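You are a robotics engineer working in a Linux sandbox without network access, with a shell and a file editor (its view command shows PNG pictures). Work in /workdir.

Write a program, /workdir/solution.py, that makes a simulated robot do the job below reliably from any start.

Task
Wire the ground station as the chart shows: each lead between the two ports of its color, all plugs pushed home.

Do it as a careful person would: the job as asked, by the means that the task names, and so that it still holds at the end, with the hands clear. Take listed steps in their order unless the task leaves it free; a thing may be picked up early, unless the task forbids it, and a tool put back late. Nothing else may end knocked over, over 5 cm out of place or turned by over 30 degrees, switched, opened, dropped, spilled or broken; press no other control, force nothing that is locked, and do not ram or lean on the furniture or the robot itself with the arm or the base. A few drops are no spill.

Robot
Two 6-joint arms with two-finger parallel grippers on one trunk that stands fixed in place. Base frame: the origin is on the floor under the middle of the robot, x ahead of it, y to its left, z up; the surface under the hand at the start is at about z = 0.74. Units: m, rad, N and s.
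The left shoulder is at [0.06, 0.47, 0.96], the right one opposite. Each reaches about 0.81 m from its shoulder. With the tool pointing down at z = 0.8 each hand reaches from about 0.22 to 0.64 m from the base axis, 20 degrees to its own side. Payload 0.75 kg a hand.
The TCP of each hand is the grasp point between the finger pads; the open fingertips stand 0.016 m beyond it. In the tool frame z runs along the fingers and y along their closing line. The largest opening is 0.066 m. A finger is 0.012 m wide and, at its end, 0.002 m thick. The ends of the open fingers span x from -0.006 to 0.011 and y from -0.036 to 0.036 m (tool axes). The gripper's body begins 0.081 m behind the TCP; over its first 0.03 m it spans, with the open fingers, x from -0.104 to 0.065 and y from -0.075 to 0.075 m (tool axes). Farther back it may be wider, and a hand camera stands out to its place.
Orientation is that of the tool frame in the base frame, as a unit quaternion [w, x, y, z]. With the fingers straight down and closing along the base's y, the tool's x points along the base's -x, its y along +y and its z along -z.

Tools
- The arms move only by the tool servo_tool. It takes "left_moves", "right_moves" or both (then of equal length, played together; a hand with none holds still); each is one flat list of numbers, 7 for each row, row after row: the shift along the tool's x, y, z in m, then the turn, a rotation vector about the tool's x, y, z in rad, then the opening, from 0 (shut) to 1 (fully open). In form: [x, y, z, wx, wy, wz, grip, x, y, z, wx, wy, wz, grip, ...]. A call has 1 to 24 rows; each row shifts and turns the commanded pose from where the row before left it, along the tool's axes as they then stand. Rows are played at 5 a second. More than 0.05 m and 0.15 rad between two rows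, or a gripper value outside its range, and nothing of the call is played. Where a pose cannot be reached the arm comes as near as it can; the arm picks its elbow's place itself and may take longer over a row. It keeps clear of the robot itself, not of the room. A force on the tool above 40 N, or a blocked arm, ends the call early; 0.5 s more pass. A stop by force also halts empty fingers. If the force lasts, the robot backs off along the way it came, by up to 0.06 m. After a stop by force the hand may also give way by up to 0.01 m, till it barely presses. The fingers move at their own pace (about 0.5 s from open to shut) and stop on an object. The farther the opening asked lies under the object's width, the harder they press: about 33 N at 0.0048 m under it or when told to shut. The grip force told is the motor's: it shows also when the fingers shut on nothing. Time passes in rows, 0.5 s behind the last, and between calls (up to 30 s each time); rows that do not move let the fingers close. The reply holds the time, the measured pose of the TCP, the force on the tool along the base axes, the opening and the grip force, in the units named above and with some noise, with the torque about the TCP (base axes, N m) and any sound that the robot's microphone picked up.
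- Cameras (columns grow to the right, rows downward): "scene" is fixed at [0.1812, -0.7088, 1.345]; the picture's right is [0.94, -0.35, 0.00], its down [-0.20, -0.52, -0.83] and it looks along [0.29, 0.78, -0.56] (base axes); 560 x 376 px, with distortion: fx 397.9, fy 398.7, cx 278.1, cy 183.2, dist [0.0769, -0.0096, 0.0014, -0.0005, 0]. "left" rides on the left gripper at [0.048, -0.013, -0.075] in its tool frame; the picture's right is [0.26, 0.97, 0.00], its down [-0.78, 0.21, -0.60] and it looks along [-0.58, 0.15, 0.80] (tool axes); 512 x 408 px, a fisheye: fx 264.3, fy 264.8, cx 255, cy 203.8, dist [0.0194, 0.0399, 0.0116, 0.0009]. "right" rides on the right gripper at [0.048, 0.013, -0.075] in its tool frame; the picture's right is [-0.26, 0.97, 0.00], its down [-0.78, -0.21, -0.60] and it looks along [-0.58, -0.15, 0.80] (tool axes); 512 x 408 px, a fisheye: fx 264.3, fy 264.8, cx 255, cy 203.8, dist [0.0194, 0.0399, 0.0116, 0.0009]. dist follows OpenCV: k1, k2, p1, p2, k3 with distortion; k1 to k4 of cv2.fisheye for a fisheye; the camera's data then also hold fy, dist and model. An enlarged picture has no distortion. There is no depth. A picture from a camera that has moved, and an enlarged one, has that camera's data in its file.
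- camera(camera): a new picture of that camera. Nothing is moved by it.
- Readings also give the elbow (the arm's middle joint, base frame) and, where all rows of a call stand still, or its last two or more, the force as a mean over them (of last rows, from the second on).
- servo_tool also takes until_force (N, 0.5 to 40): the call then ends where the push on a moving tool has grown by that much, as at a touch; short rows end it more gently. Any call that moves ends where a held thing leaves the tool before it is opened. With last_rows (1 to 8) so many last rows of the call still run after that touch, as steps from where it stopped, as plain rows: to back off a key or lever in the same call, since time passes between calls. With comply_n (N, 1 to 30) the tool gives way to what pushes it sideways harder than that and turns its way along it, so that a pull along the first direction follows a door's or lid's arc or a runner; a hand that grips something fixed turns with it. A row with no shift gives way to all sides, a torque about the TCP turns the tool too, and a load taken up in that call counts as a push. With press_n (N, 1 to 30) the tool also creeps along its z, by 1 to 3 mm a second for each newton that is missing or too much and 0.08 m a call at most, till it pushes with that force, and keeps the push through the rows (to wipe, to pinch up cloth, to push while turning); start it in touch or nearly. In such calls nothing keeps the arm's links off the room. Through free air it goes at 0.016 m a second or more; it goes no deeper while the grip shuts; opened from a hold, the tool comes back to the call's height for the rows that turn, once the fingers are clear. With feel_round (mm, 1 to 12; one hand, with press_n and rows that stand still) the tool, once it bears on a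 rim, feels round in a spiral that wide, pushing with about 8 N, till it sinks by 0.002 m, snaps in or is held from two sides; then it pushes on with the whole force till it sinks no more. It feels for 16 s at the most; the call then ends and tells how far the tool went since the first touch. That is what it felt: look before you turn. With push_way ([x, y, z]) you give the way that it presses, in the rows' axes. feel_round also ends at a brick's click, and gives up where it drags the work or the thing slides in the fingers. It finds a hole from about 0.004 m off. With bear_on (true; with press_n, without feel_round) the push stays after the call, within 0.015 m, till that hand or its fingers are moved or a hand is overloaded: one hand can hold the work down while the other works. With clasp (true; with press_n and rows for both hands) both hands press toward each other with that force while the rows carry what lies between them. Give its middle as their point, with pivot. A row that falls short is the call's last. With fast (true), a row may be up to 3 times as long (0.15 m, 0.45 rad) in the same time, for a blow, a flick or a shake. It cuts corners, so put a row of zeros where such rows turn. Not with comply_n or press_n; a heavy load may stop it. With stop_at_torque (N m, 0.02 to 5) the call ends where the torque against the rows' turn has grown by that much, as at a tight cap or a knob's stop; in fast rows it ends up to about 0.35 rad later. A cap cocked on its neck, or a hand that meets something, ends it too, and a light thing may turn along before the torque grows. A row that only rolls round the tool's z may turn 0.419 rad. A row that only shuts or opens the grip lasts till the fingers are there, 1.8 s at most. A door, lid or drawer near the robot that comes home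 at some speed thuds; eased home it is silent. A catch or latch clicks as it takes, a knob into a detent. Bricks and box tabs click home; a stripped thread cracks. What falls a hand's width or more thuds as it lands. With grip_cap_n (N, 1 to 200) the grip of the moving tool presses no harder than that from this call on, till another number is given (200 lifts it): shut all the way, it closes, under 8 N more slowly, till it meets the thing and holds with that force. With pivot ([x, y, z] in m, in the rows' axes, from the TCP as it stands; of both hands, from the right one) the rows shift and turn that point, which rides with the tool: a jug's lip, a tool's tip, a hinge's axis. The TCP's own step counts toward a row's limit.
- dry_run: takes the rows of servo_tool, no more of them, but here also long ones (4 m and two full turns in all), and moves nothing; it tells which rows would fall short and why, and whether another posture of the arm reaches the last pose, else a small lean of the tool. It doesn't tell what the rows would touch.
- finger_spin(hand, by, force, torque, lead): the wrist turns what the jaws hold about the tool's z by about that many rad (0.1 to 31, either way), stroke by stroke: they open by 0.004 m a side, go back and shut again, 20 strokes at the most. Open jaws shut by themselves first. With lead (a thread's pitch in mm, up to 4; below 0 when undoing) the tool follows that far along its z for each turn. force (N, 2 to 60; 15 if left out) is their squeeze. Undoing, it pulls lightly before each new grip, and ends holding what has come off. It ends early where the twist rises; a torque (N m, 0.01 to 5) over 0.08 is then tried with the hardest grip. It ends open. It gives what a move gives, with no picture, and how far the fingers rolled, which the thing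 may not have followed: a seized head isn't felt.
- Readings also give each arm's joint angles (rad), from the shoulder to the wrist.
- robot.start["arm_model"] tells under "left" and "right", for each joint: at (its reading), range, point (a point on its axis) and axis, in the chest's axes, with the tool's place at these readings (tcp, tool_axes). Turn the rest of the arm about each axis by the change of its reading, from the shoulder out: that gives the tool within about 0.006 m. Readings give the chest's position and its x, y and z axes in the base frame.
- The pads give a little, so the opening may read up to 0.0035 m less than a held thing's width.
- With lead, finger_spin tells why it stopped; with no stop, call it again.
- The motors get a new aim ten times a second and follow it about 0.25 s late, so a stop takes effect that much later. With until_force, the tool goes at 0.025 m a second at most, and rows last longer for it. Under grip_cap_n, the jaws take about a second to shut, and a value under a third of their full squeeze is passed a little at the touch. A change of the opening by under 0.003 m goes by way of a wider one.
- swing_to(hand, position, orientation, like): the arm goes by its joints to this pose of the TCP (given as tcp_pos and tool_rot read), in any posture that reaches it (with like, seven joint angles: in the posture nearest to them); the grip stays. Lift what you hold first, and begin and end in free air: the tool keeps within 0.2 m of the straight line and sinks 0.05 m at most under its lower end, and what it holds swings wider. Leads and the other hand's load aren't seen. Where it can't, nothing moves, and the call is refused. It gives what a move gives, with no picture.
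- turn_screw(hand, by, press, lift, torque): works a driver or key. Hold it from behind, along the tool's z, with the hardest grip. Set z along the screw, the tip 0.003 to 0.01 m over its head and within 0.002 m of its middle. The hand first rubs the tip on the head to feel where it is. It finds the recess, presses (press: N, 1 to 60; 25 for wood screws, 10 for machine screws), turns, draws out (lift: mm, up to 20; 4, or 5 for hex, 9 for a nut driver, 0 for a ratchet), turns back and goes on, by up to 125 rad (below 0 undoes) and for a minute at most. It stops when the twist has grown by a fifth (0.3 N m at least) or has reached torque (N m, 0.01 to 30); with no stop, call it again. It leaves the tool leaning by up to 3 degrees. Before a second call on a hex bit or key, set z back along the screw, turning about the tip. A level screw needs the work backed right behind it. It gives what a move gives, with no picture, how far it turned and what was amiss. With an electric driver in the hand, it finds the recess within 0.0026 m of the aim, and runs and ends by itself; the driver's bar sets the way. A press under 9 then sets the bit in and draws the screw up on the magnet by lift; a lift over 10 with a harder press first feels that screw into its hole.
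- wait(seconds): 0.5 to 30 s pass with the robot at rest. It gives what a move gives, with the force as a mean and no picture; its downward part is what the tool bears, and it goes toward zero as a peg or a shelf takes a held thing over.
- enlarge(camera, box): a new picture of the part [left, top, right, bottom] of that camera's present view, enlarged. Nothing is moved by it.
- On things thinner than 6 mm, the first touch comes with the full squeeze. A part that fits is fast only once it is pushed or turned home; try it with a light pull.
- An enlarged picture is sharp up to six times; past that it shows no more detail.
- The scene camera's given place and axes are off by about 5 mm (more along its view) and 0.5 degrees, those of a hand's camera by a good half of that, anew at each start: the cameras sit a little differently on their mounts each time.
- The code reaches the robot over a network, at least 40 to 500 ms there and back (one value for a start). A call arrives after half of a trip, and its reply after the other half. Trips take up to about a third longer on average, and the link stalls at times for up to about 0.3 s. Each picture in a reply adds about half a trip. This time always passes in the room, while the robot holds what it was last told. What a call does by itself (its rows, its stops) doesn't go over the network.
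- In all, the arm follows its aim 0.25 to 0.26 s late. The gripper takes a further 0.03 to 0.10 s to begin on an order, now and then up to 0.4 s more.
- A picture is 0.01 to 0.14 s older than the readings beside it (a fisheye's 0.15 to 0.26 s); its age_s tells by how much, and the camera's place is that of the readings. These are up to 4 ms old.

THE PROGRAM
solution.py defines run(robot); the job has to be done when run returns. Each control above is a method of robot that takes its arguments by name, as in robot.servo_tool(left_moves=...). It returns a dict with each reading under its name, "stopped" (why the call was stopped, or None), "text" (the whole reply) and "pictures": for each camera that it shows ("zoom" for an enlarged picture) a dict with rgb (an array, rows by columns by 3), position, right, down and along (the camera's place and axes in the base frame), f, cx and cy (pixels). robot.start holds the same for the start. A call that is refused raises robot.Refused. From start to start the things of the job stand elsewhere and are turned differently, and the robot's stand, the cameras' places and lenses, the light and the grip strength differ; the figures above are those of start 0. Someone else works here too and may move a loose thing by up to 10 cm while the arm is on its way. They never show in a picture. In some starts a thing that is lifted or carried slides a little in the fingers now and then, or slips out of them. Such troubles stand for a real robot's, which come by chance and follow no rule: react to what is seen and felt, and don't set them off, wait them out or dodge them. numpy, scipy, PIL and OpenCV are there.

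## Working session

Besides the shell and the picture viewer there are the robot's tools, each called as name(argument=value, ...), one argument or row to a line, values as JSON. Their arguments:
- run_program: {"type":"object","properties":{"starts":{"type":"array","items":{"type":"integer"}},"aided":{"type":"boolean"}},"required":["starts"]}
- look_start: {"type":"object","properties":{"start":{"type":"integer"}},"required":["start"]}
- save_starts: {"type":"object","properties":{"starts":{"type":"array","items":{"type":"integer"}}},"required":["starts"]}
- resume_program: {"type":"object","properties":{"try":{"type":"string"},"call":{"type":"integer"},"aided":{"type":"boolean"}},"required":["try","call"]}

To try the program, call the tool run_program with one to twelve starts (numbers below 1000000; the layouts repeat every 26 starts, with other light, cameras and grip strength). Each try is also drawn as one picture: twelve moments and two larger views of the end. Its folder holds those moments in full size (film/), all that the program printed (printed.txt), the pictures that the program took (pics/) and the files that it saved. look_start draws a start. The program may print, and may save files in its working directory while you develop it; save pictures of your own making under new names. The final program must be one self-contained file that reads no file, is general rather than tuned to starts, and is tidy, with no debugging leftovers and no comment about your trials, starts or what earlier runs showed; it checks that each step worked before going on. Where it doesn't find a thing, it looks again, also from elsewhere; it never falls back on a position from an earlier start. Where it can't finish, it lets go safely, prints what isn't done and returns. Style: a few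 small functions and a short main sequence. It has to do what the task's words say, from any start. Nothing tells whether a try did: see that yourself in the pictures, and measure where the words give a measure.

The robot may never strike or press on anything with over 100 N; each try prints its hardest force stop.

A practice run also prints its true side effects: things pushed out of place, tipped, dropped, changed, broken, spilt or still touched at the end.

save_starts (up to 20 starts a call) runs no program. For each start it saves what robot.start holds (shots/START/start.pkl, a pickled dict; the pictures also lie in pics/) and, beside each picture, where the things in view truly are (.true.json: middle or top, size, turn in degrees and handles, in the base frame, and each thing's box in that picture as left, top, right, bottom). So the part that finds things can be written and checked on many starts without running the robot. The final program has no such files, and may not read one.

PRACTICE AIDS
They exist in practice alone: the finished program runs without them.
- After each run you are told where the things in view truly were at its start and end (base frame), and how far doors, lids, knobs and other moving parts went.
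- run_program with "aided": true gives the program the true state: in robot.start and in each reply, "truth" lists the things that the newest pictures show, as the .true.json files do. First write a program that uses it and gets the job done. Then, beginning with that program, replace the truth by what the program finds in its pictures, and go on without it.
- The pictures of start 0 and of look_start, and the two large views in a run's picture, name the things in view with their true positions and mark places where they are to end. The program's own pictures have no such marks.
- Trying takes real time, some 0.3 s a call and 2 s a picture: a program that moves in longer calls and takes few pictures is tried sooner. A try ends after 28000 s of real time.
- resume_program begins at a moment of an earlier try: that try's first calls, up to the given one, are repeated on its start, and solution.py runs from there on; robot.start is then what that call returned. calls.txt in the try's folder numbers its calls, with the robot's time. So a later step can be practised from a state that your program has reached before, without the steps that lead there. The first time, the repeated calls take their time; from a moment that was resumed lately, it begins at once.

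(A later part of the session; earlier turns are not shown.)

run_program(
  starts=[18,14,1,4,7,12,20,21],
  aided=true,
)

```text
start 18: the program ran to its end; ended at 1197 s after 1246 calls; force stops 0; side effects: none; picture: runs/021_start18/film.png
truly, at the start (base frame, m): red lead middle [0.447, -0.027, 0.744]; red plug middle [0.49, 0.216, 0.746], turned 166.0 degrees; red plug middle [0.445, -0.273, 0.746], turned -172.0 degrees; blue lead middle [0.411, -0.128, 0.744]; blue plug middle [0.467, 0.109, 0.746], turned 165.0 degrees; blue plug middle [0.351, -0.363, 0.746], turned 171.0 degrees; yellow lead middle [0.393, -0.04, 0.744]; yellow plug middle [0.321, 0.198, 0.746], turned -167.0 degrees; yellow plug middle [0.461, -0.277, 0.746], turned -172.0 degrees; green lead middle [0.226, -0.118, 0.743]; green plug middle [0.227, 0.133, 0.746], turned 180.0 degrees; green plug middle [0.225, -0.367, 0.746], turned 180.0 degrees; blue stick end middle [0.395, 0.315, 0.759], turned -90.0 degrees; blue stick end middle [0.445, 0.315, 0.759], turned -90.0 degrees; peg block middle [0.42, 0.315, 0.747], turned -90.0 degrees; stick gimbal middle [0.38, 0.385, 0.762], turned -90.0 degrees
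truly, at the end (base frame, m): red lead middle [0.393, 0.077, 0.758]; red plug middle [0.517, 0.17, 0.78], turned 91.0 degrees; red plug middle [0.516, 0.014, 0.78], turned -96.0 degrees; blue lead middle [0.41, -0.17, 0.757]; blue plug middle [0.517, -0.045, 0.78], turned 91.0 degrees; blue plug middle [0.517, -0.31, 0.78], turned -92.0 degrees; yellow lead middle [0.399, -0.016, 0.759]; yellow plug middle [0.519, 0.11, 0.78], turned 89.0 degrees; yellow plug middle [0.519, -0.14, 0.78], turned -89.0 degrees; green lead middle [0.392, -0.283, 0.758]; green plug middle [0.519, -0.2, 0.78], turned 88.0 degrees; green plug middle [0.519, -0.37, 0.78], turned 89.0 degrees; blue stick end middle [0.395, 0.315, 0.759], turned -90.0 degrees; stick gimbal middle [0.38, 0.385, 0.762], turned -90.0 degrees; peg block middle [0.42, 0.315, 0.747], turned -90.0 degrees; blue stick end middle [0.445, 0.315, 0.759], turned -90.0 degrees
0.201, 0.781] 88.0 89
1181 push err=[0.9 0.7 0.5] push=0.00 F[-2.0 -2.4 0.9] w10.8  true [0.504, -0.199, 0.781] 88.0 89
1182 push err=[3.8 0.4 -0.0] push=0.00 F[-3.2 -1.7 0.3] w10.8  true [0.506, -0.199, 0.78] 87.0 89
1183 push err=[4.3 0.5 -0.1] push=0.00 F[-5.7 -3.3 3.5] w10.8  true [0.507, -0.199, 0.78] 87.0 88
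1184 push err=[7.3 -0.1 0.2] push=2.50 F[-5.4 -2.8 1.2] w10.8  true [0.51, -0.2, 0.78] 88.0 89
1185 push err=[9.9 -0.3 0.1] push=2.50 F[-7.0 -3.3 3.6] w10.8  true [0.512, -0.2, 0.78] 88.0 89
1186 push err=[11.0 -0.2 -0.0] push=2.50 F[-8.3 -4.0 4.0] w10.8  true [0.513, -0.2, 0.78] 88.0 89
1187 push err=[11.5 -0.3 0.2] push=5.00 F[-10.1 -4.1 3.9] w10.8  true [0.514, -0.2, 0.78] 88.0 89
1188 push err=[12.8 -0.5 -0.0] push=7.50 F[-12.7 -5.1 3.6] w10.8  true [0.515, -0.2, 0.78] 88.0 89
1189 push err=[14.6 -0.4 -0.1] push=7.50 F[-9.3 -5.1 3.2] w10.8  true [0.517, -0.2, 0.78] 88.0 89
1190 push err=[17.1 -0.5 -0.1] push=7.50 F[-12.5 -6.2 4.5] w10.8 snap true [0.519, -0.2, 0.78] 89.0 89
1191 push err=[17.2 -0.4 -0.1] push=7.50 F[-16.6 -7.1 6.1] w10.8  true [0.519, -0.2, 0.78] 88.0 89
1196   fit q=0.91 tool=[11.2 4.6 -27.6] yaw_pitch=[0.3 2.6] w=25.90 true=([0.519, -0.2, 0.78], 88.0, 89)
1196 seated port=RECORDEROUT off=[2.8 1.1 0.4]
1204   fit q=0.89 tool=[17.3 2.6 -39.2] yaw_pitch=[1.3 6.6] w=25.90 true=([0.517, 0.17, 0.78], 91.0, 90)
1204 seated port=RECEIVERDC off=[0.5 -0.3 0.3]
1209   fit q=0.89 tool=[13.0 4.5 -42.0] yaw_pitch=[0.7 0.9] w=25.90 true=([0.519, 0.11, 0.78], 89.0, 90)
1209 seated port=RECEIVERAV off=[1.3 -0.1 -0.7]
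1214   fit q=0.91 tool=[14.0 4.2 -36.8] yaw_pitch=[0.9 1.5] w=25.90 true=([0.517, -0.045, 0.78], 91.0, 91)
1214 seated port=POWERB off=[-0.4 -0.5 0.5]
1222   fit q=0.89 tool=[12.3 3.6 -36.9] yaw_pitch=[2.2 -0.9] w=25.90 true=([0.516, 0.014, 0.78], -96.0, 89)
1222 seated port=POWERA off=[1.3 0.6 0.1]
1227   fit q=0.89 tool=[11.2 3.1 -35.5] yaw_pitch=[-1.1 -3.6] w=25.90 true=([0.519, -0.14, 0.78], -89.0, 91)
1227 seated port=RECORDERIN off=[1.6 0.2 -2.5]
1232   fit q=0.91 tool=[16.7 3.2 -36.4] yaw_pitch=[0.3 2.6] w=25.90 true=([0.519, -0.2, 0.78], 88.0, 89)
1232 seated port=RECORDEROUT off=[2.7 1.1 0.2]
1237   fit q=0.89 tool=[14.0 0.2 -33.3] yaw_pitch=[-0.1 3.0] w=25.90 true=([0.517, -0.31, 0.78], -92.0, 89)
1237 seated port=MONITORDC off=[2.9 2.3 2.4]
1242   fit q=0.91 tool=[15.4 -0.0 -34.4] yaw_pitch=[-1.1 4.3] w=25.90 true=([0.519, -0.37, 0.78], 89.0, 90)
1242 seated port=MONITORAV off=[3.1 2.2 3.1]
All eight plugs are home.

start 14: the program ran to its end; ended at 1464 s after 1323 calls; force stops 0; side effects: none; picture: runs/021_start14/film.png
truly, at the start (base frame, m): red lead middle [0.417, -0.08, 0.744]; red plug middle [0.467, 0.161, 0.746], turned 170.0 degrees; red plug middle [0.369, -0.321, 0.746], turned 172.0 degrees; blue lead middle [0.428, -0.157, 0.744]; blue plug middle [0.485, 0.083, 0.746], turned 169.0 degrees; blue plug middle [0.367, -0.394, 0.746], turned 168.0 degrees; yellow lead middle [0.436, -0.117, 0.743]; yellow plug middle [0.406, 0.132, 0.746], turned -177.0 degrees; yellow plug middle [0.456, -0.365, 0.746], turned -176.0 degrees; green lead middle [0.296, -0.055, 0.743]; green plug middle [0.308, 0.194, 0.746], turned 177.0 degrees; green plug middle [0.284, -0.305, 0.746], turned 177.0 degrees; blue stick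 end middle [0.395, 0.315, 0.759], turned -90.0 degrees; blue stick end middle [0.445, 0.315, 0.759], turned -90.0 degrees; peg block middle [0.42, 0.315, 0.747], turned -90.0 degrees; wiring chart middle [0.707, 0.034, 0.923], turned -89.0 degrees
truly, at the end (base frame, m): red lead middle [0.392, 0.086, 0.757]; red plug middle [0.517, 0.17, 0.78], turned 92.0 degrees; red plug middle [0.517, 0.015, 0.78], turned -86.0 degrees; blue lead middle [0.406, -0.18, 0.757]; blue plug middle [0.517, -0.045, 0.78], turned 90.0 degrees; blue plug middle [0.517, -0.31, 0.78], turned -89.0 degrees; yellow lead middle [0.407, -0.03, 0.759]; yellow plug middle [0.519, 0.11, 0.78], turned 89.0 degrees; yellow plug middle [0.519, -0.14, 0.78], turned -89.0 degrees; green lead middle [0.392, -0.284, 0.759]; green plug middle [0.519, -0.2, 0.78], turned 89.0 degrees; green plug middle [0.519, -0.37, 0.78], turned -90.0 degrees; blue stick end middle [0.395, 0.315, 0.759], turned -90.0 degrees; stick gimbal middle [0.38, 0.385, 0.762], turned -90.0 degrees; peg block middle [0.42, 0.315, 0.747], turned -90.0 degrees; blue stick end middle [0.445, 0.315, 0.759], turned -90.0 degrees
.199, 0.782] 88.0 89
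1258 push err=[4.1 -0.3 -0.4] push=0.00 F[-3.0 -2.0 0.5] w10.8  true [0.507, -0.2, 0.78] 88.0 89
1259 push err=[5.7 -0.0 -0.5] push=0.00 F[-5.5 -3.4 2.3] w10.8  true [0.509, -0.2, 0.78] 88.0 89
1260 push err=[8.0 -0.1 -0.5] push=0.00 F[-5.5 -3.8 3.2] w10.8  true [0.511, -0.2, 0.78] 88.0 89
1261 push err=[9.4 0.1 -0.4] push=0.00 F[-7.0 -4.1 5.4] w10.8  true [0.512, -0.2, 0.78] 87.0 89
1262 push err=[9.8 0.1 -0.3] push=0.00 F[-8.1 -4.5 4.2] w10.8  true [0.513, -0.2, 0.78] 87.0 89
1263 push err=[10.8 -0.0 -0.2] push=2.50 F[-8.8 -4.4 4.9] w10.8  true [0.514, -0.2, 0.78] 88.0 89
1264 push err=[11.3 0.1 -0.3] push=5.00 F[-10.6 -3.7 2.6] w10.8  true [0.514, -0.2, 0.78] 88.0 89
1265 push err=[13.2 -0.2 -0.7] push=7.50 F[-11.3 -3.8 2.9] w10.8  true [0.516, -0.2, 0.78] 89.0 89
1266 push err=[14.2 -0.2 -0.6] push=7.50 F[-11.4 -2.8 2.3] w10.8  true [0.517, -0.2, 0.78] 89.0 89
1267 push err=[16.2 -0.4 -0.6] push=10.00 F[-14.2 -5.3 3.7] w10.8 snap true [0.519, -0.2, 0.78] 89.0 89
1268 push err=[16.4 -0.3 -0.8] push=10.00 F[-18.2 -7.3 5.3] w11.0  true [0.519, -0.2, 0.78] 89.0 90
1273   fit q=0.89 tool=[2.3 1.8 -34.6] yaw_pitch=[0.9 1.5] w=25.90 true=([0.519, -0.2, 0.78], 89.0, 89)
1273 seated port=RECORDEROUT off=[1.8 1.1 -0.1]
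1281   fit q=0.91 tool=[14.1 6.4 -39.2] yaw_pitch=[0.4 5.2] w=25.90 true=([0.517, 0.17, 0.78], 92.0, 91)
1281 seated port=RECEIVERDC off=[-0.6 -1.6 -0.5]
1286   fit q=0.91 tool=[11.2 7.9 -42.4] yaw_pitch=[0.7 0.5] w=25.90 true=([0.519, 0.11, 0.78], 89.0, 90)
1286 seated port=RECEIVERAV off=[0.4 -1.0 -0.8]
1291   fit q=0.91 tool=[10.8 7.5 -36.9] yaw_pitch=[0.3 2.1] w=25.90 true=([0.517, -0.045, 0.78], 90.0, 91)
1291 seated port=POWERB off=[-1.8 -1.4 0.7]
1299   fit q=0.91 tool=[3.3 -1.7 -37.2] yaw_pitch=[0.1 1.5] w=25.90 true=([0.517, 0.015, 0.78], -86.0, 91)
1299 seated port=POWERA off=[0.1 0.7 -0.5]
1304   fit q=0.89 tool=[8.8 2.2 -43.4] yaw_pitch=[0.1 0.2] w=25.90 true=([0.519, -0.14, 0.78], -89.0, 90)
1304 seated port=RECORDERIN off=[2.3 0.8 -2.1]
1309   fit q=0.91 tool=[4.6 0.1 -42.7] yaw_pitch=[0.6 1.2] w=25.90 true=([0.519, -0.2, 0.78], 89.0, 89)
1309 seated port=RECORDEROUT off=[1.7 1.3 -0.2]
1314   fit q=0.84 tool=[9.2 -0.3 -38.3] yaw_pitch=[-0.0 1.3] w=25.90 true=([0.517, -0.31, 0.78], -89.0, 90)
1314 seated port=MONITORDC off=[-0.3 2.4 1.7]
1319   fit q=0.91 tool=[6.9 -2.1 -39.2] yaw_pitch=[-0.5 4.0] w=25.90 true=([0.519, -0.37, 0.78], -90.0, 90)
1319 seated port=MONITORAV off=[0.7 2.8 2.1]
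All eight plugs are home.

start 1: the program ran to its end; ended at 955 s after 937 calls; force stops 0; side effects: none; picture: runs/021_start1/film.png
truly, at the start (base frame, m): red lead middle [0.318, 0.121, 0.743]; red plug middle [0.291, 0.364, 0.746], turned -173.0 degrees; red plug middle [0.377, -0.113, 0.746], turned -150.0 degrees; blue lead middle [0.357, -0.007, 0.743]; blue plug middle [0.313, 0.225, 0.75], turned -163.0 degrees; blue plug middle [0.357, -0.243, 0.746], turned -175.0 degrees; yellow lead middle [0.457, 0.023, 0.743]; yellow plug middle [0.477, 0.272, 0.746], turned 175.0 degrees; yellow plug middle [0.436, -0.226, 0.746], turned 175.0 degrees; green lead middle [0.242, 0.0, 0.743]; green plug middle [0.248, 0.25, 0.746], turned 179.0 degrees; green plug middle [0.236, -0.25, 0.746], turned 179.0 degrees; blue stick end middle [0.395, 0.415, 0.759], turned -90.0 degrees; peg block middle [0.42, 0.415, 0.747], turned -90.0 degrees; stick gimbal middle [0.38, 0.485, 0.762], turned -90.0 degrees
truly, at the end (base frame, m): red lead middle [0.413, 0.143, 0.761]; red plug middle [0.517, 0.27, 0.78], turned 85.0 degrees; red plug middle [0.517, 0.115, 0.78], turned -90.0 degrees; blue lead middle [0.406, -0.067, 0.755]; blue plug middle [0.516, 0.055, 0.779], turned 96.0 degrees; blue plug middle [0.517, -0.21, 0.78], turned -90.0 degrees; yellow lead middle [0.4, 0.084, 0.756]; yellow plug middle [0.519, 0.21, 0.78], turned 90.0 degrees; yellow plug middle [0.519, -0.04, 0.78], turned -90.0 degrees; green lead middle [0.392, -0.185, 0.758]; green plug middle [0.519, -0.1, 0.78], turned 88.0 degrees; green plug middle [0.519, -0.27, 0.78], turned -90.0 degrees; blue stick end middle [0.395, 0.415, 0.759], turned -90.0 degrees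; peg block middle [0.42, 0.415, 0.747], turned -90.0 degrees; blue stick end middle [0.445, 0.415, 0.759], turned -90.0 degrees; stick gimbal middle [0.38, 0.485, 0.762], turned -90.0 degrees
.101, 0.78] 84.0 89
 872 push err=[3.0 -0.3 0.2] push=0.00 F[-3.9 -1.6 1.5] w10.9  true [0.507, -0.1, 0.781] 86.0 89
 873 push err=[4.0 0.1 0.4] push=2.50 F[-3.6 -2.3 0.0] w10.9  true [0.508, -0.1, 0.781] 85.0 89
 874 push err=[5.5 -0.0 0.0] push=5.00 F[-5.5 -2.5 1.6] w10.9  true [0.509, -0.1, 0.78] 86.0 89
 875 push err=[7.2 0.3 0.2] push=5.00 F[-4.6 -1.9 0.0] w10.9  true [0.511, -0.1, 0.78] 86.0 89
 876 push err=[8.2 -0.1 0.2] push=5.00 F[-6.4 -2.3 0.6] w10.9  true [0.512, -0.1, 0.78] 86.0 89
 877 push err=[9.5 -0.4 0.2] push=7.50 F[-7.3 -1.4 -0.2] w10.9  true [0.513, -0.1, 0.78] 86.0 89
 878 push err=[9.9 -0.3 0.1] push=7.50 F[-10.1 -4.0 1.1] w10.9  true [0.514, -0.1, 0.78] 86.0 89
 879 push err=[10.5 -0.2 0.4] push=10.00 F[-10.1 -4.6 0.8] w10.9  true [0.514, -0.1, 0.781] 84.0 89
 880 push err=[11.5 -0.3 0.3] push=12.50 F[-13.9 -5.6 2.4] w10.9  true [0.515, -0.1, 0.78] 86.0 89
 881 push err=[15.1 -0.1 0.0] push=15.00 F[-11.5 -2.6 1.1] w10.9 snap true [0.519, -0.1, 0.78] 89.0 90
 882 push err=[15.6 -0.2 0.2] push=15.00 F[-18.2 -5.3 2.7] w10.9  true [0.519, -0.1, 0.78] 87.0 89
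 887   fit q=0.91 tool=[13.2 1.9 -30.6] yaw_pitch=[0.5 1.0] w=25.70 true=([0.519, -0.1, 0.78], 88.0, 89)
 887 seated port=RECORDEROUT off=[1.5 0.1 0.3]
 895   fit q=0.91 tool=[20.1 -1.0 -38.7] yaw_pitch=[0.3 1.8] w=25.70 true=([0.517, 0.27, 0.78], 85.0, 89)
 895 seated port=RECEIVERDC off=[1.8 -2.2 0.6]
 900   fit q=0.85 tool=[15.7 -3.2 -39.9] yaw_pitch=[0.3 2.3] w=25.70 true=([0.519, 0.21, 0.78], 90.0, 90)
 900 seated port=RECEIVERAV off=[2.9 -1.7 -1.9]
 905   fit q=0.91 tool=[9.8 0.4 -38.4] yaw_pitch=[0.1 1.7] w=25.70 true=([0.517, 0.115, 0.78], -90.0, 90)
 905 seated port=POWERA off=[0.6 -0.9 1.3]
 910   fit q=0.91 tool=[12.5 -1.1 -38.3] yaw_pitch=[0.3 2.2] w=25.70 true=([0.516, 0.055, 0.779], 96.0, 93)
 910 seated port=POWERB off=[-1.2 -1.2 0.2]
 918   fit q=0.89 tool=[12.1 -2.0 -40.9] yaw_pitch=[-0.1 2.5] w=25.70 true=([0.519, -0.04, 0.78], -90.0, 90)
 918 seated port=RECORDERIN off=[3.5 -0.4 -1.2]
 923   fit q=0.91 tool=[18.1 -0.7 -42.4] yaw_pitch=[0.1 0.6] w=25.70 true=([0.519, -0.1, 0.78], 88.0, 89)
 923 seated port=RECORDEROUT off=[2.2 0.0 0.1]
 928   fit q=0.91 tool=[16.2 -0.2 -38.1] yaw_pitch=[-2.2 4.3] w=25.70 true=([0.517, -0.21, 0.78], -90.0, 90)
 928 seated port=MONITORDC off=[1.8 -0.8 2.3]
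 933   fit q=0.89 tool=[18.0 -1.1 -37.1] yaw_pitch=[-0.2 2.5] w=25.70 true=([0.519, -0.27, 0.78], -90.0, 90)
 933 seated port=MONITORAV off=[0.9 0.2 2.4]
All eight plugs are home.

start 4: the program ran to its end; ended at 1112 s after 949 calls; force stops 0; side effects: none; picture: runs/021_start4/film.png
truly, at the start (base frame, m): red lead middle [0.418, 0.088, 0.745]; red plug middle [0.444, 0.335, 0.746], turned -7.0 degrees; red plug middle [0.389, -0.159, 0.746], turned -7.0 degrees; blue lead middle [0.305, 0.019, 0.744]; blue plug middle [0.299, 0.263, 0.746], turned -178.0 degrees; blue plug middle [0.317, -0.221, 0.746], turned -170.0 degrees; yellow lead middle [0.371, 0.094, 0.743]; yellow plug middle [0.319, 0.338, 0.746], turned -170.0 degrees; yellow plug middle [0.433, -0.147, 0.746], turned -167.0 degrees; green lead middle [0.291, -0.063, 0.743]; green plug middle [0.289, 0.184, 0.746], turned 171.0 degrees; green plug middle [0.305, -0.309, 0.746], turned -177.0 degrees; blue stick end middle [0.395, 0.415, 0.759], turned -90.0 degrees; blue stick end middle [0.445, 0.415, 0.759], turned -90.0 degrees; peg block middle [0.42, 0.415, 0.747], turned -90.0 degrees; stick gimbal middle [0.38, 0.485, 0.762], turned -90.0 degrees
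truly, at the end (base frame, m): red lead middle [0.391, 0.193, 0.761]; red plug middle [0.517, 0.27, 0.78], turned -90.0 degrees; red plug middle [0.517, 0.115, 0.78], turned 88.0 degrees; blue lead middle [0.405, -0.078, 0.757]; blue plug middle [0.517, 0.055, 0.78], turned -69.0 degrees; blue plug middle [0.517, -0.21, 0.78], turned -89.0 degrees; yellow lead middle [0.403, 0.091, 0.759]; yellow plug middle [0.519, 0.21, 0.78], turned 87.0 degrees; yellow plug middle [0.519, -0.04, 0.78], turned -90.0 degrees; green lead middle [0.392, -0.183, 0.758]; green plug middle [0.519, -0.1, 0.78], turned 89.0 degrees; green plug middle [0.519, -0.27, 0.78], turned -89.0 degrees; blue stick end middle [0.395, 0.415, 0.759], turned -90.0 degrees; peg block middle [0.42, 0.415, 0.747], turned -90.0 degrees; blue stick end middle [0.445, 0.415, 0.759], turned -90.0 degrees; stick gimbal middle [0.38, 0.485, 0.762], turned -90.0 degrees
498, 0.056, 0.78] -54.0 89
 884 before err=[-4.9 0.4 0.4] F[-3.6 -3.4 0.4] w10.9  true [0.502, 0.056, 0.78] -55.0 89
 885 before err=[-2.3 -1.0 -0.8] F[-2.7 -3.1 0.9] w10.9  true [0.505, 0.054, 0.779] -56.0 89
 886 push err=[0.0 0.7 0.3] push=0.00 F[-2.6 -4.6 1.1] w10.9  true [0.507, 0.056, 0.78] -54.0 89
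 887 push err=[1.8 0.3 0.7] push=0.00 F[-5.9 -6.5 2.7] w10.9  true [0.509, 0.055, 0.78] -55.0 89
 888 push err=[2.7 0.6 0.6] push=0.00 F[-8.3 -8.7 3.4] w10.9  true [0.51, 0.055, 0.78] -54.0 89
 889 push err=[4.0 0.4 0.5] push=2.50 F[-8.7 -7.5 2.7] w10.9  true [0.511, 0.055, 0.78] -60.0 89
 890 push err=[4.4 0.4 0.4] push=2.50 F[-9.1 -8.0 3.9] w10.9  true [0.512, 0.055, 0.78] -64.0 89
 891 push err=[6.5 0.4 0.5] push=5.00 F[-11.4 -7.4 3.0] w10.9  true [0.514, 0.055, 0.78] -83.0 90
 892 push err=[7.7 0.6 0.3] push=5.00 F[-11.0 -10.1 3.1] w10.9  true [0.515, 0.055, 0.78] -84.0 90
 893 push err=[9.7 0.8 -0.0] push=7.50 F[-14.4 -9.5 5.0] w10.9 snap true [0.517, 0.055, 0.78] -88.0 90
 894 push err=[9.9 1.1 -0.0] push=7.50 F[-19.6 -15.3 6.2] w10.9  true [0.517, 0.055, 0.78] -95.0 90
 899   fit q=0.91 tool=[9.2 1.3 -27.2] yaw_pitch=[0.0 2.8] w=25.80 true=([0.517, 0.055, 0.78], -69.0, 90)
 899 seated port=POWERB off=[-2.2 0.4 0.2]
 907   fit q=0.91 tool=[12.8 1.4 -38.7] yaw_pitch=[0.4 1.0] w=25.80 true=([0.517, 0.27, 0.78], -90.0, 90)
 907 seated port=RECEIVERDC off=[1.1 -0.1 0.3]
 912   fit q=0.91 tool=[14.6 -0.5 -38.1] yaw_pitch=[0.3 1.5] w=25.80 true=([0.519, 0.21, 0.78], 87.0, 89)
 912 seated port=RECEIVERAV off=[2.3 0.4 -1.1]
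 917   fit q=0.91 tool=[10.9 -0.2 -36.9] yaw_pitch=[-0.0 4.4] w=25.80 true=([0.517, 0.115, 0.78], 88.0, 89)
 917 seated port=POWERA off=[1.0 -0.3 0.6]
 925   fit q=0.91 tool=[11.6 -7.3 -39.7] yaw_pitch=[0.3 2.4] w=25.80 true=([0.517, 0.055, 0.78], -69.0, 90)
 925 seated port=POWERB off=[-2.2 0.5 0.5]
 930   fit q=0.85 tool=[13.6 -5.0 -43.4] yaw_pitch=[0.4 0.9] w=25.80 true=([0.519, -0.04, 0.78], -90.0, 90)
 930 seated port=RECORDERIN off=[1.3 -0.0 -2.2]
 935   fit q=0.89 tool=[15.6 -4.6 -40.2] yaw_pitch=[0.5 2.9] w=25.80 true=([0.519, -0.1, 0.78], 89.0, 90)
 935 seated port=RECORDEROUT off=[-0.9 0.9 -2.2]
 940   fit q=0.87 tool=[11.9 -4.4 -39.3] yaw_pitch=[-1.8 1.3] w=25.80 true=([0.517, -0.21, 0.78], -89.0, 90)
 940 seated port=MONITORDC off=[-2.2 0.7 -0.4]
 945   fit q=0.89 tool=[12.6 -4.7 -37.9] yaw_pitch=[-0.7 2.8] w=25.80 true=([0.519, -0.27, 0.78], -89.0, 90)
 945 seated port=MONITORAV off=[-3.1 1.5 -1.1]
All eight plugs are home.

start 7: the program ran to its end; ended at 1432 s after 1402 calls; force stops 0; side effects: none; picture: runs/021_start7/film.png
truly, at the start (base frame, m): red lead middle [0.454, 0.036, 0.743]; red plug middle [0.491, 0.275, 0.746], turned -175.0 degrees; red plug middle [0.394, -0.201, 0.746], turned 173.0 degrees; blue lead middle [0.379, 0.113, 0.743]; blue plug middle [0.345, 0.359, 0.746], turned -173.0 degrees; blue plug middle [0.419, -0.132, 0.746], turned -172.0 degrees; yellow lead middle [0.456, -0.026, 0.744]; yellow plug middle [0.415, 0.22, 0.746], turned -170.0 degrees; yellow plug middle [0.487, -0.274, 0.746], turned -171.0 degrees; green lead middle [0.273, 0.095, 0.743]; green plug middle [0.272, 0.345, 0.746], turned -180.0 degrees; green plug middle [0.274, -0.155, 0.746], turned -180.0 degrees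; blue stick end middle [0.395, 0.415, 0.759], turned -90.0 degrees; blue stick end middle [0.445, 0.415, 0.759], turned -90.0 degrees; peg block middle [0.42, 0.415, 0.747], turned -90.0 degrees; wiring chart middle [0.713, 0.037, 0.923], turned -95.0 degrees
truly, at the end (base frame, m): red lead middle [0.418, 0.234, 0.756]; red plug middle [0.516, 0.271, 0.78], turned 89.0 degrees; red plug middle [0.517, 0.115, 0.78], turned -90.0 degrees; blue lead middle [0.405, -0.075, 0.757]; blue plug middle [0.516, 0.056, 0.78], turned 85.0 degrees; blue plug middle [0.517, -0.21, 0.78], turned -90.0 degrees; yellow lead middle [0.403, 0.081, 0.759]; yellow plug middle [0.519, 0.21, 0.78], turned -91.0 degrees; yellow plug middle [0.519, -0.04, 0.78], turned -91.0 degrees; green lead middle [0.392, -0.184, 0.759]; green plug middle [0.519, -0.1, 0.78], turned 88.0 degrees; green plug middle [0.519, -0.27, 0.78], turned -90.0 degrees; blue stick end middle [0.395, 0.415, 0.759], turned -90.0 degrees; peg block middle [0.42, 0.415, 0.747], turned -90.0 degrees; blue stick end middle [0.445, 0.415, 0.759], turned -90.0 degrees; stick gimbal middle [0.38, 0.485, 0.762], turned -90.0 degrees
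] 86.0 89
1337 push err=[0.2 0.5 0.1] push=0.00 F[-2.9 -2.0 0.5] w10.8  true [0.504, -0.1, 0.781] 86.0 89
1338 push err=[2.9 0.4 -0.4] push=0.00 F[-6.4 -4.8 4.5] w10.9  true [0.507, -0.1, 0.78] 85.0 89
1339 push err=[5.7 0.3 -0.2] push=0.00 F[-6.2 -4.6 3.5] w10.8  true [0.51, -0.1, 0.78] 85.0 89
1340 push err=[7.9 0.5 -0.3] push=0.00 F[-5.5 -4.8 2.9] w10.8  true [0.512, -0.1, 0.78] 85.0 89
1341 push err=[8.9 0.5 -0.3] push=0.00 F[-8.4 -6.0 4.8] w10.8  true [0.513, -0.1, 0.78] 85.0 89
1342 push err=[9.4 0.3 -0.2] push=2.50 F[-7.5 -3.5 2.0] w10.8  true [0.514, -0.1, 0.78] 86.0 89
1343 push err=[9.9 0.5 -0.3] push=5.00 F[-10.5 -6.7 2.1] w10.8  true [0.514, -0.1, 0.78] 86.0 89
1344 push err=[10.9 0.5 -0.5] push=7.50 F[-12.5 -6.9 3.3] w10.8  true [0.515, -0.1, 0.78] 87.0 89
1345 push err=[12.5 0.3 -0.4] push=10.00 F[-8.9 -2.1 -5.4] w10.8  true [0.517, -0.1, 0.78] 88.0 89
1346 push err=[14.2 0.5 -0.3] push=10.00 F[-11.0 -4.9 -0.6] w10.8 snap true [0.518, -0.1, 0.78] 88.0 89
1347 push err=[14.8 0.5 -0.7] push=10.00 F[-13.6 -5.6 0.6] w10.8  true [0.519, -0.1, 0.78] 88.0 89
1352   fit q=0.91 tool=[17.7 5.9 -23.7] yaw_pitch=[0.5 1.5] w=25.80 true=([0.519, -0.1, 0.78], 88.0, 90)
1352 seated port=RECORDEROUT off=[0.6 0.3 -0.9]
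1360   fit q=0.91 tool=[17.8 -2.1 -35.8] yaw_pitch=[-2.4 3.4] w=25.80 true=([0.516, 0.271, 0.78], 89.0, 91)
1360 seated port=RECEIVERDC off=[-1.1 -0.7 -0.8]
1365   fit q=0.89 tool=[23.8 -2.3 -32.4] yaw_pitch=[0.7 2.8] w=25.80 true=([0.519, 0.21, 0.78], -91.0, 90)
1365 seated port=RECEIVERAV off=[1.6 -0.9 -2.2]
1370   fit q=0.91 tool=[15.0 -3.5 -31.5] yaw_pitch=[0.5 1.6] w=25.80 true=([0.517, 0.115, 0.78], -90.0, 90)
1370 seated port=POWERA off=[-0.6 -1.1 -0.0]
1375   fit q=0.82 tool=[19.3 -6.7 -28.4] yaw_pitch=[-2.2 -0.5] w=25.80 true=([0.516, 0.056, 0.78], 85.0, 89)
1375 seated port=POWERB off=[-2.2 -0.2 0.8]
1383   fit q=0.89 tool=[18.7 -3.9 -35.8] yaw_pitch=[-0.5 1.4] w=25.80 true=([0.519, -0.04, 0.78], -91.0, 90)
1383 seated port=RECORDERIN off=[2.1 0.4 -2.1]
1388   fit q=0.91 tool=[20.4 0.6 -32.8] yaw_pitch=[-0.0 1.1] w=25.80 true=([0.519, -0.1, 0.78], 88.0, 90)
1388 seated port=RECORDEROUT off=[0.2 0.5 -0.9]
1393   fit q=0.91 tool=[17.6 -0.3 -31.4] yaw_pitch=[-2.4 1.8] w=25.80 true=([0.517, -0.21, 0.78], -90.0, 91)
1393 seated port=MONITORDC off=[-0.5 1.1 0.3]
1398   fit q=0.91 tool=[18.0 -1.6 -32.9] yaw_pitch=[-0.7 1.6] w=25.80 true=([0.519, -0.27, 0.78], -90.0, 90)
1398 seated port=MONITORAV off=[-1.5 1.2 -0.1]
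All eight plugs are home.

start 12: the program ran to its end; ended at 1082 s after 1087 calls; force stops 0; side effects: none; picture: runs/021_start12/film.png
truly, at the start (base frame, m): red lead middle [0.433, 0.111, 0.743]; red plug middle [0.374, 0.352, 0.746], turned -172.0 degrees; red plug middle [0.507, -0.127, 0.746], turned -165.0 degrees; blue lead middle [0.386, -0.001, 0.743]; blue plug middle [0.46, 0.219, 0.746], turned 136.0 degrees; blue plug middle [0.36, -0.244, 0.746], turned 166.0 degrees; yellow lead middle [0.429, 0.023, 0.743]; yellow plug middle [0.405, 0.27, 0.746], turned 167.0 degrees; yellow plug middle [0.465, -0.224, 0.746], turned -173.0 degrees; green lead middle [0.315, -0.009, 0.743]; green plug middle [0.343, 0.24, 0.746], turned 174.0 degrees; green plug middle [0.287, -0.257, 0.746], turned 174.0 degrees; blue stick end middle [0.395, 0.415, 0.759], turned -90.0 degrees; blue stick end middle [0.445, 0.415, 0.759], turned -90.0 degrees; peg block middle [0.42, 0.415, 0.747], turned -90.0 degrees
truly, at the end (base frame, m): red lead middle [0.41, 0.144, 0.759]; red plug middle [0.517, 0.27, 0.78], turned 92.0 degrees; red plug middle [0.517, 0.115, 0.78], turned -90.0 degrees; blue lead middle [0.416, -0.047, 0.76]; blue plug middle [0.517, 0.055, 0.78], turned 90.0 degrees; blue plug middle [0.517, -0.21, 0.78], turned -93.0 degrees; yellow lead middle [0.437, 0.09, 0.76]; yellow plug middle [0.519, 0.21, 0.78], turned -90.0 degrees; yellow plug middle [0.519, -0.04, 0.78], turned -92.0 degrees; green lead middle [0.392, -0.182, 0.758]; green plug middle [0.519, -0.1, 0.78], turned 89.0 degrees; green plug middle [0.519, -0.27, 0.78], turned -90.0 degrees; blue stick end middle [0.395, 0.415, 0.759], turned -90.0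 degrees; peg block middle [0.42, 0.415, 0.747], turned -90.0 degrees; blue stick end middle [0.445, 0.415, 0.759], turned -90.0 degrees; stick gimbal middle [0.38, 0.485, 0.762], turned -90.0 degrees
 push err=[2.7 1.1 -0.7] push=0.00 F[-4.2 -3.0 1.9] w10.8  true [0.506, -0.099, 0.78] 85.0 89
1023 push err=[2.9 1.0 -0.6] push=0.00 F[-4.3 -3.3 0.2] w10.8  true [0.506, -0.099, 0.78] 84.0 89
1024 push err=[3.5 0.7 -0.7] push=2.50 F[-5.2 -3.8 3.0] w10.8  true [0.507, -0.099, 0.78] 85.0 89
1025 push err=[6.1 -0.0 -0.4] push=5.00 F[-6.7 -3.0 0.6] w10.8  true [0.509, -0.1, 0.78] 86.0 89
1026 push err=[8.3 -0.5 -0.6] push=5.00 F[-4.8 -2.0 0.0] w10.8  true [0.511, -0.1, 0.78] 87.0 89
1027 push err=[9.3 -0.4 -0.4] push=5.00 F[-6.1 -2.7 0.6] w10.8  true [0.513, -0.1, 0.78] 87.0 89
1028 push err=[10.2 -0.3 -0.7] push=7.50 F[-8.5 -4.1 1.0] w10.8  true [0.514, -0.1, 0.78] 87.0 89
1029 push err=[11.1 -0.4 -0.7] push=10.00 F[-11.3 -4.0 1.5] w10.8  true [0.514, -0.1, 0.78] 88.0 89
1030 push err=[13.3 -0.4 -0.9] push=12.50 F[-10.5 -3.8 0.2] w10.8  true [0.517, -0.101, 0.78] 90.0 90
1031 push err=[14.9 -0.4 -0.9] push=12.50 F[-9.5 -3.8 0.7] w10.8 snap true [0.518, -0.101, 0.78] 90.0 90
1032 push err=[15.6 -0.3 -0.7] push=12.50 F[-12.4 -5.0 1.0] w10.8  true [0.519, -0.1, 0.78] 90.0 90
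1037   fit q=0.91 tool=[8.1 3.9 -31.5] yaw_pitch=[0.2 -5.4] w=25.90 true=([0.519, -0.1, 0.78], 89.0, 90)
1037 seated port=RECORDEROUT off=[1.5 0.8 -0.6]
1045   fit q=0.91 tool=[16.0 -2.1 -39.0] yaw_pitch=[2.2 1.5] w=25.90 true=([0.517, 0.27, 0.78], 92.0, 90)
1045 seated port=RECEIVERDC off=[0.2 -0.1 -0.4]
1050   fit q=0.89 tool=[19.2 -2.9 -40.4] yaw_pitch=[0.8 0.8] w=25.90 true=([0.519, 0.21, 0.78], -90.0, 90)
1050 seated port=RECEIVERAV off=[1.9 0.6 -2.0]
1055   fit q=0.89 tool=[15.2 -2.9 -38.2] yaw_pitch=[1.1 2.7] w=25.90 true=([0.517, 0.115, 0.78], -90.0, 90)
1055 seated port=POWERA off=[0.3 -0.7 -0.5]
1060   fit q=0.91 tool=[15.1 -4.0 -40.3] yaw_pitch=[-0.1 1.5] w=25.90 true=([0.517, 0.055, 0.78], 90.0, 90)
1060 seated port=POWERB off=[-1.5 -0.8 0.6]
1068   fit q=0.91 tool=[15.9 -1.9 -39.0] yaw_pitch=[-1.0 1.2] w=25.90 true=([0.519, -0.04, 0.78], -92.0, 89)
1068 seated port=RECORDERIN off=[2.9 -0.3 -2.0]
1073   fit q=0.91 tool=[13.1 -2.4 -42.3] yaw_pitch=[-0.2 -5.4] w=25.90 true=([0.519, -0.1, 0.78], 89.0, 90)
1073 seated port=RECORDEROUT off=[1.6 0.6 -0.7]
1078   fit q=0.87 tool=[14.4 -2.3 -40.5] yaw_pitch=[-0.2 1.1] w=25.90 true=([0.517, -0.21, 0.78], -93.0, 88)
1078 seated port=MONITORDC off=[-0.9 0.2 2.1]
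1083   fit q=0.89 tool=[16.8 -4.6 -36.0] yaw_pitch=[-1.9 4.6] w=25.90 true=([0.519, -0.27, 0.78], -90.0, 90)
1083 seated port=MONITORAV off=[-1.6 0.0 1.4]
All eight plugs are home.

start 20: the program ran to its end; ended at 1057 s after 969 calls; force stops 0; side effects: none; picture: runs/021_start20/film.png
truly, at the start (base frame, m): red lead middle [0.494, 0.183, 0.743]; red plug middle [0.515, 0.43, 0.746], turned 175.0 degrees; red plug middle [0.473, -0.064, 0.746], turned 175.0 degrees; blue lead middle [0.338, 0.115, 0.743]; blue plug middle [0.33, 0.362, 0.746], turned -178.0 degrees; blue plug middle [0.348, -0.133, 0.746], turned -178.0 degrees; yellow lead middle [0.423, 0.14, 0.743]; yellow plug middle [0.455, 0.388, 0.746], turned 172.0 degrees; yellow plug middle [0.389, -0.108, 0.746], turned 172.0 degrees; green lead middle [0.268, 0.103, 0.743]; green plug middle [0.245, 0.352, 0.746], turned -175.0 degrees; green plug middle [0.291, -0.146, 0.746], turned -175.0 degrees; blue stick end middle [0.395, 0.515, 0.759], turned -90.0 degrees; blue stick end middle [0.445, 0.515, 0.759], turned -90.0 degrees; peg block middle [0.42, 0.515, 0.747], turned -90.0 degrees; stick gimbal middle [0.38, 0.585, 0.762], turned -90.0 degrees
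truly, at the end (base frame, m): red lead middle [0.393, 0.28, 0.758]; red plug middle [0.517, 0.37, 0.78], turned 87.0 degrees; red plug middle [0.517, 0.215, 0.78], turned -92.0 degrees; blue lead middle [0.405, 0.022, 0.756]; blue plug middle [0.517, 0.155, 0.78], turned 90.0 degrees; blue plug middle [0.517, -0.11, 0.78], turned -88.0 degrees; yellow lead middle [0.4, 0.182, 0.756]; yellow plug middle [0.519, 0.31, 0.78], turned 90.0 degrees; green lead middle [0.392, -0.082, 0.758]; green plug middle [0.519, 0.0, 0.78], turned 89.0 degrees; green plug middle [0.519, -0.17, 0.78], turned -88.0 degrees; blue stick end middle [0.395, 0.515, 0.759], turned -90.0 degrees; wire guard middle [0.363, -0.6, 0.833], turned -90.0 degrees; peg block middle [0.42, 0.515, 0.747], turned -90.0 degrees; blue stick end middle [0.445, 0.515, 0.759], turned -90.0 degrees; cracked propeller middle [0.363, -0.6, 0.806], turned -90.0 degrees
 0.001, 0.781] 87.0 89
 904 push err=[1.6 -0.9 -0.3] push=0.00 F[-3.5 2.7 0.8] w11.0  true [0.504, 0.0, 0.781] 87.0 89
 905 push err=[3.2 -1.3 -0.6] push=0.00 F[-4.1 3.3 0.9] w11.0  true [0.506, -0.001, 0.781] 87.0 89
 906 push err=[3.5 -0.7 -0.7] push=0.00 F[-3.8 5.1 1.4] w11.0  true [0.507, 0.0, 0.781] 87.0 89
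 907 push err=[4.0 -0.5 -0.9] push=2.50 F[-10.7 10.6 3.5] w11.0  true [0.507, 0.0, 0.78] 87.0 89
 908 push err=[6.8 0.0 -0.7] push=5.00 F[-4.4 1.7 -4.0] w11.0  true [0.51, 0.001, 0.78] 88.0 89
 909 push err=[9.6 0.3 -0.7] push=5.00 F[-7.1 4.2 0.8] w11.0  true [0.512, 0.001, 0.78] 87.0 89
 910 push err=[11.1 -0.1 -0.8] push=5.00 F[-11.6 8.1 2.9] w11.0  true [0.514, 0.0, 0.78] 87.0 89
 911 push err=[12.0 -0.5 -0.9] push=5.00 F[-12.8 10.2 4.4] w11.0  true [0.515, 0.0, 0.78] 88.0 89
 912 push err=[12.3 -0.5 -0.8] push=7.50 F[-12.8 7.9 -4.6] w11.0  true [0.515, 0.0, 0.78] 88.0 89
 913 push err=[15.2 -0.3 -1.0] push=10.00 F[-8.4 3.4 -4.9] w11.0 snap true [0.518, 0.0, 0.78] 88.0 89
 914 push err=[16.4 -0.2 -1.2] push=10.00 F[-17.9 9.6 5.2] w11.0  true [0.519, 0.0, 0.78] 88.0 89
 919   fit q=0.82 tool=[10.0 -7.8 -22.0] yaw_pitch=[0.5 3.4] w=26.00 true=([0.519, 0.0, 0.78], 89.0, 90)
 919 seated port=RECORDEROUT off=[2.1 0.4 -0.9]
 927   fit q=0.89 tool=[13.2 3.8 -38.3] yaw_pitch=[0.5 2.6] w=26.00 true=([0.517, 0.37, 0.78], 87.0, 90)
 927 seated port=RECEIVERDC off=[1.0 0.4 -0.2]
 932   fit q=0.89 tool=[16.6 2.1 -39.8] yaw_pitch=[1.0 2.7] w=26.00 true=([0.519, 0.31, 0.78], 90.0, 90)
 932 seated port=RECEIVERAV off=[2.7 1.1 -1.6]
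 937   fit q=0.91 tool=[15.2 1.1 -37.4] yaw_pitch=[0.2 2.6] w=26.00 true=([0.517, 0.215, 0.78], -92.0, 89)
 937 seated port=POWERA off=[1.5 0.2 -0.3]
 942   fit q=0.91 tool=[16.4 -0.4 -36.4] yaw_pitch=[0.2 1.9] w=26.00 true=([0.517, 0.155, 0.78], 90.0, 90)
 942 seated port=POWERB off=[0.3 -0.1 0.9]
 947   fit q=0.91 tool=[15.3 1.5 -37.4] yaw_pitch=[0.4 4.7] w=26.00 true=([0.519, 0.06, 0.78], -90.0, 90)
 947 seated port=RECORDERIN off=[3.1 0.3 -2.1]
 952   fit q=0.91 tool=[14.5 0.5 -36.3] yaw_pitch=[0.8 3.2] w=26.00 true=([0.519, 0.0, 0.78], 89.0, 90)
 952 seated port=RECORDEROUT off=[2.3 0.5 -1.0]
 960   fit q=0.91 tool=[16.0 4.8 -34.9] yaw_pitch=[-1.2 3.1] w=26.00 true=([0.517, -0.11, 0.78], -88.0, 91)
 960 seated port=MONITORDC off=[-0.351 0.088 0.774]
 965   fit q=0.91 tool=[17.8 4.4 -37.5] yaw_pitch=[-2.3 2.7] w=26.00 true=([0.519, -0.17, 0.78], -88.0, 90)
 965 seated port=MONITORAV off=[-0.2 -0.2 -0.7]
All eight plugs are home.

start 21: the program ran to its end; ended at 1523 s after 1279 calls; force stops 0; side effects: none; picture: runs/021_start21/film.png
truly, at the start (base frame, m): red lead middle [0.435, 0.065, 0.744]; red plug middle [0.406, 0.31, 0.746], turned -173.0 degrees; red plug middle [0.463, -0.18, 0.746], turned -173.0 degrees; blue lead middle [0.306, 0.011, 0.743]; blue plug middle [0.304, 0.259, 0.746], turned -179.0 degrees; blue plug middle [0.31, -0.236, 0.746], turned -179.0 degrees; yellow lead middle [0.453, -0.001, 0.743]; yellow plug middle [0.513, 0.24, 0.746], turned 170.0 degrees; yellow plug middle [0.402, -0.244, 0.746], turned 180.0 degrees; green lead middle [0.255, 0.035, 0.743]; green plug middle [0.235, 0.284, 0.746], turned -175.0 degrees; green plug middle [0.275, -0.214, 0.746], turned -175.0 degrees; blue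 stick end middle [0.395, 0.415, 0.759], turned -90.0 degrees; blue stick end middle [0.445, 0.415, 0.759], turned -90.0 degrees; peg block middle [0.42, 0.415, 0.747], turned -90.0 degrees; stick gimbal middle [0.38, 0.485, 0.762], turned -90.0 degrees
truly, at the end (base frame, m): red lead middle [0.392, 0.19, 0.759]; red plug middle [0.517, 0.27, 0.78], turned 89.0 degrees; red plug middle [0.517, 0.115, 0.781], turned -93.0 degrees; blue lead middle [0.412, -0.092, 0.755]; blue plug middle [0.516, 0.054, 0.78], turned -107.0 degrees; blue plug middle [0.516, -0.21, 0.78], turned -86.0 degrees; yellow lead middle [0.402, 0.09, 0.756]; yellow plug middle [0.519, 0.21, 0.78], turned 91.0 degrees; yellow plug middle [0.519, -0.04, 0.78], turned -88.0 degrees; green lead middle [0.392, -0.183, 0.758]; green plug middle [0.519, -0.1, 0.78], turned 90.0 degrees; green plug middle [0.519, -0.27, 0.78], turned -89.0 degrees; blue stick end middle [0.395, 0.415, 0.759], turned -90.0 degrees; peg block middle [0.42, 0.415, 0.747], turned -90.0 degrees; blue stick end middle [0.445, 0.415, 0.759], turned -90.0 degrees; stick gimbal middle [0.38, 0.485, 0.762], turned -90.0 degrees
2] 85.0 89
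1214 push err=[2.3 0.4 -0.4] push=0.00 F[-2.8 -1.9 0.8] w10.9  true [0.507, -0.1, 0.78] 84.0 89
1215 push err=[3.9 0.4 -0.4] push=2.50 F[-5.9 -2.7 0.3] w10.9  true [0.509, -0.1, 0.78] 83.0 89
1216 push err=[4.7 0.6 -0.4] push=2.50 F[-6.0 -3.8 1.2] w10.9  true [0.509, -0.1, 0.78] 84.0 89
1217 push err=[7.3 0.4 -0.6] push=5.00 F[-4.2 -2.2 -0.5] w10.9  true [0.512, -0.1, 0.78] 86.0 90
1218 push err=[7.3 0.4 -0.5] push=5.00 F[-5.5 -2.4 -0.8] w10.9  true [0.512, -0.1, 0.78] 85.0 89
1219 push err=[8.5 0.8 -0.8] push=7.50 F[-6.9 -1.8 -1.3] w10.9  true [0.514, -0.1, 0.78] 86.0 89
1220 push err=[8.6 0.8 -0.9] push=7.50 F[-9.9 -3.0 -0.1] w10.9  true [0.514, -0.1, 0.78] 86.0 89
1221 push err=[9.7 0.8 -1.0] push=10.00 F[-11.0 -3.0 0.0] w10.9  true [0.514, -0.1, 0.78] 87.0 90
1222 push err=[10.4 0.7 -0.8] push=12.50 F[-15.4 -6.1 1.8] w10.9  true [0.515, -0.1, 0.78] 88.0 90
1223 push err=[12.7 0.8 -1.0] push=15.00 F[-11.7 -1.5 -0.9] w10.9 snap true [0.518, -0.1, 0.78] 89.0 90
1224 push err=[13.9 0.7 -1.0] push=15.00 F[-15.3 -5.4 0.9] w10.9  true [0.519, -0.1, 0.78] 89.0 90
1229   fit q=0.91 tool=[10.5 1.8 -31.9] yaw_pitch=[0.1 1.5] w=25.90 true=([0.519, -0.1, 0.78], 90.0, 90)
1229 seated port=RECORDEROUT off=[0.2 0.5 -2.1]
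1237   fit q=0.91 tool=[13.6 1.9 -36.5] yaw_pitch=[-0.9 7.0] w=25.90 true=([0.517, 0.27, 0.78], 89.0, 90)
1237 seated port=RECEIVERDC off=[5.0 1.4 1.9]
1242   fit q=0.87 tool=[18.5 -0.7 -39.9] yaw_pitch=[-0.8 3.3] w=25.90 true=([0.519, 0.21, 0.78], 91.0, 90)
1242 seated port=RECEIVERAV off=[4.8 1.2 -0.4]
1247   fit q=0.91 tool=[11.8 1.0 -40.4] yaw_pitch=[-0.4 3.0] w=25.90 true=([0.517, 0.115, 0.781], -93.0, 88)
1247 seated port=POWERA off=[4.4 1.3 1.7]
1255   fit q=0.91 tool=[15.8 -3.0 -38.3] yaw_pitch=[2.5 2.2] w=25.90 true=([0.516, 0.054, 0.78], -107.0, 91)
1255 seated port=POWERB off=[-1.6 -0.6 0.2]
1260   fit q=0.89 tool=[15.7 -0.8 -38.8] yaw_pitch=[-1.1 3.2] w=25.90 true=([0.519, -0.04, 0.78], -88.0, 90)
1260 seated port=RECORDERIN off=[1.7 -0.5 -1.8]
1265   fit q=0.91 tool=[16.4 -1.5 -39.8] yaw_pitch=[-0.5 1.6] w=25.90 true=([0.519, -0.1, 0.78], 90.0, 90)
1265 seated port=RECORDEROUT off=[0.6 0.7 -1.8]
1270   fit q=0.91 tool=[14.5 -1.2 -37.2] yaw_pitch=[-2.0 5.0] w=25.90 true=([0.516, -0.21, 0.78], -86.0, 91)
1270 seated port=MONITORDC off=[-2.2 0.3 -0.4]
1275   fit q=0.91 tool=[11.7 -4.4 -37.8] yaw_pitch=[-1.4 3.3] w=25.90 true=([0.519, -0.27, 0.78], -89.0, 91)
1275 seated port=MONITORAV off=[-3.0 1.1 -1.1]
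All eight plugs are home.
```

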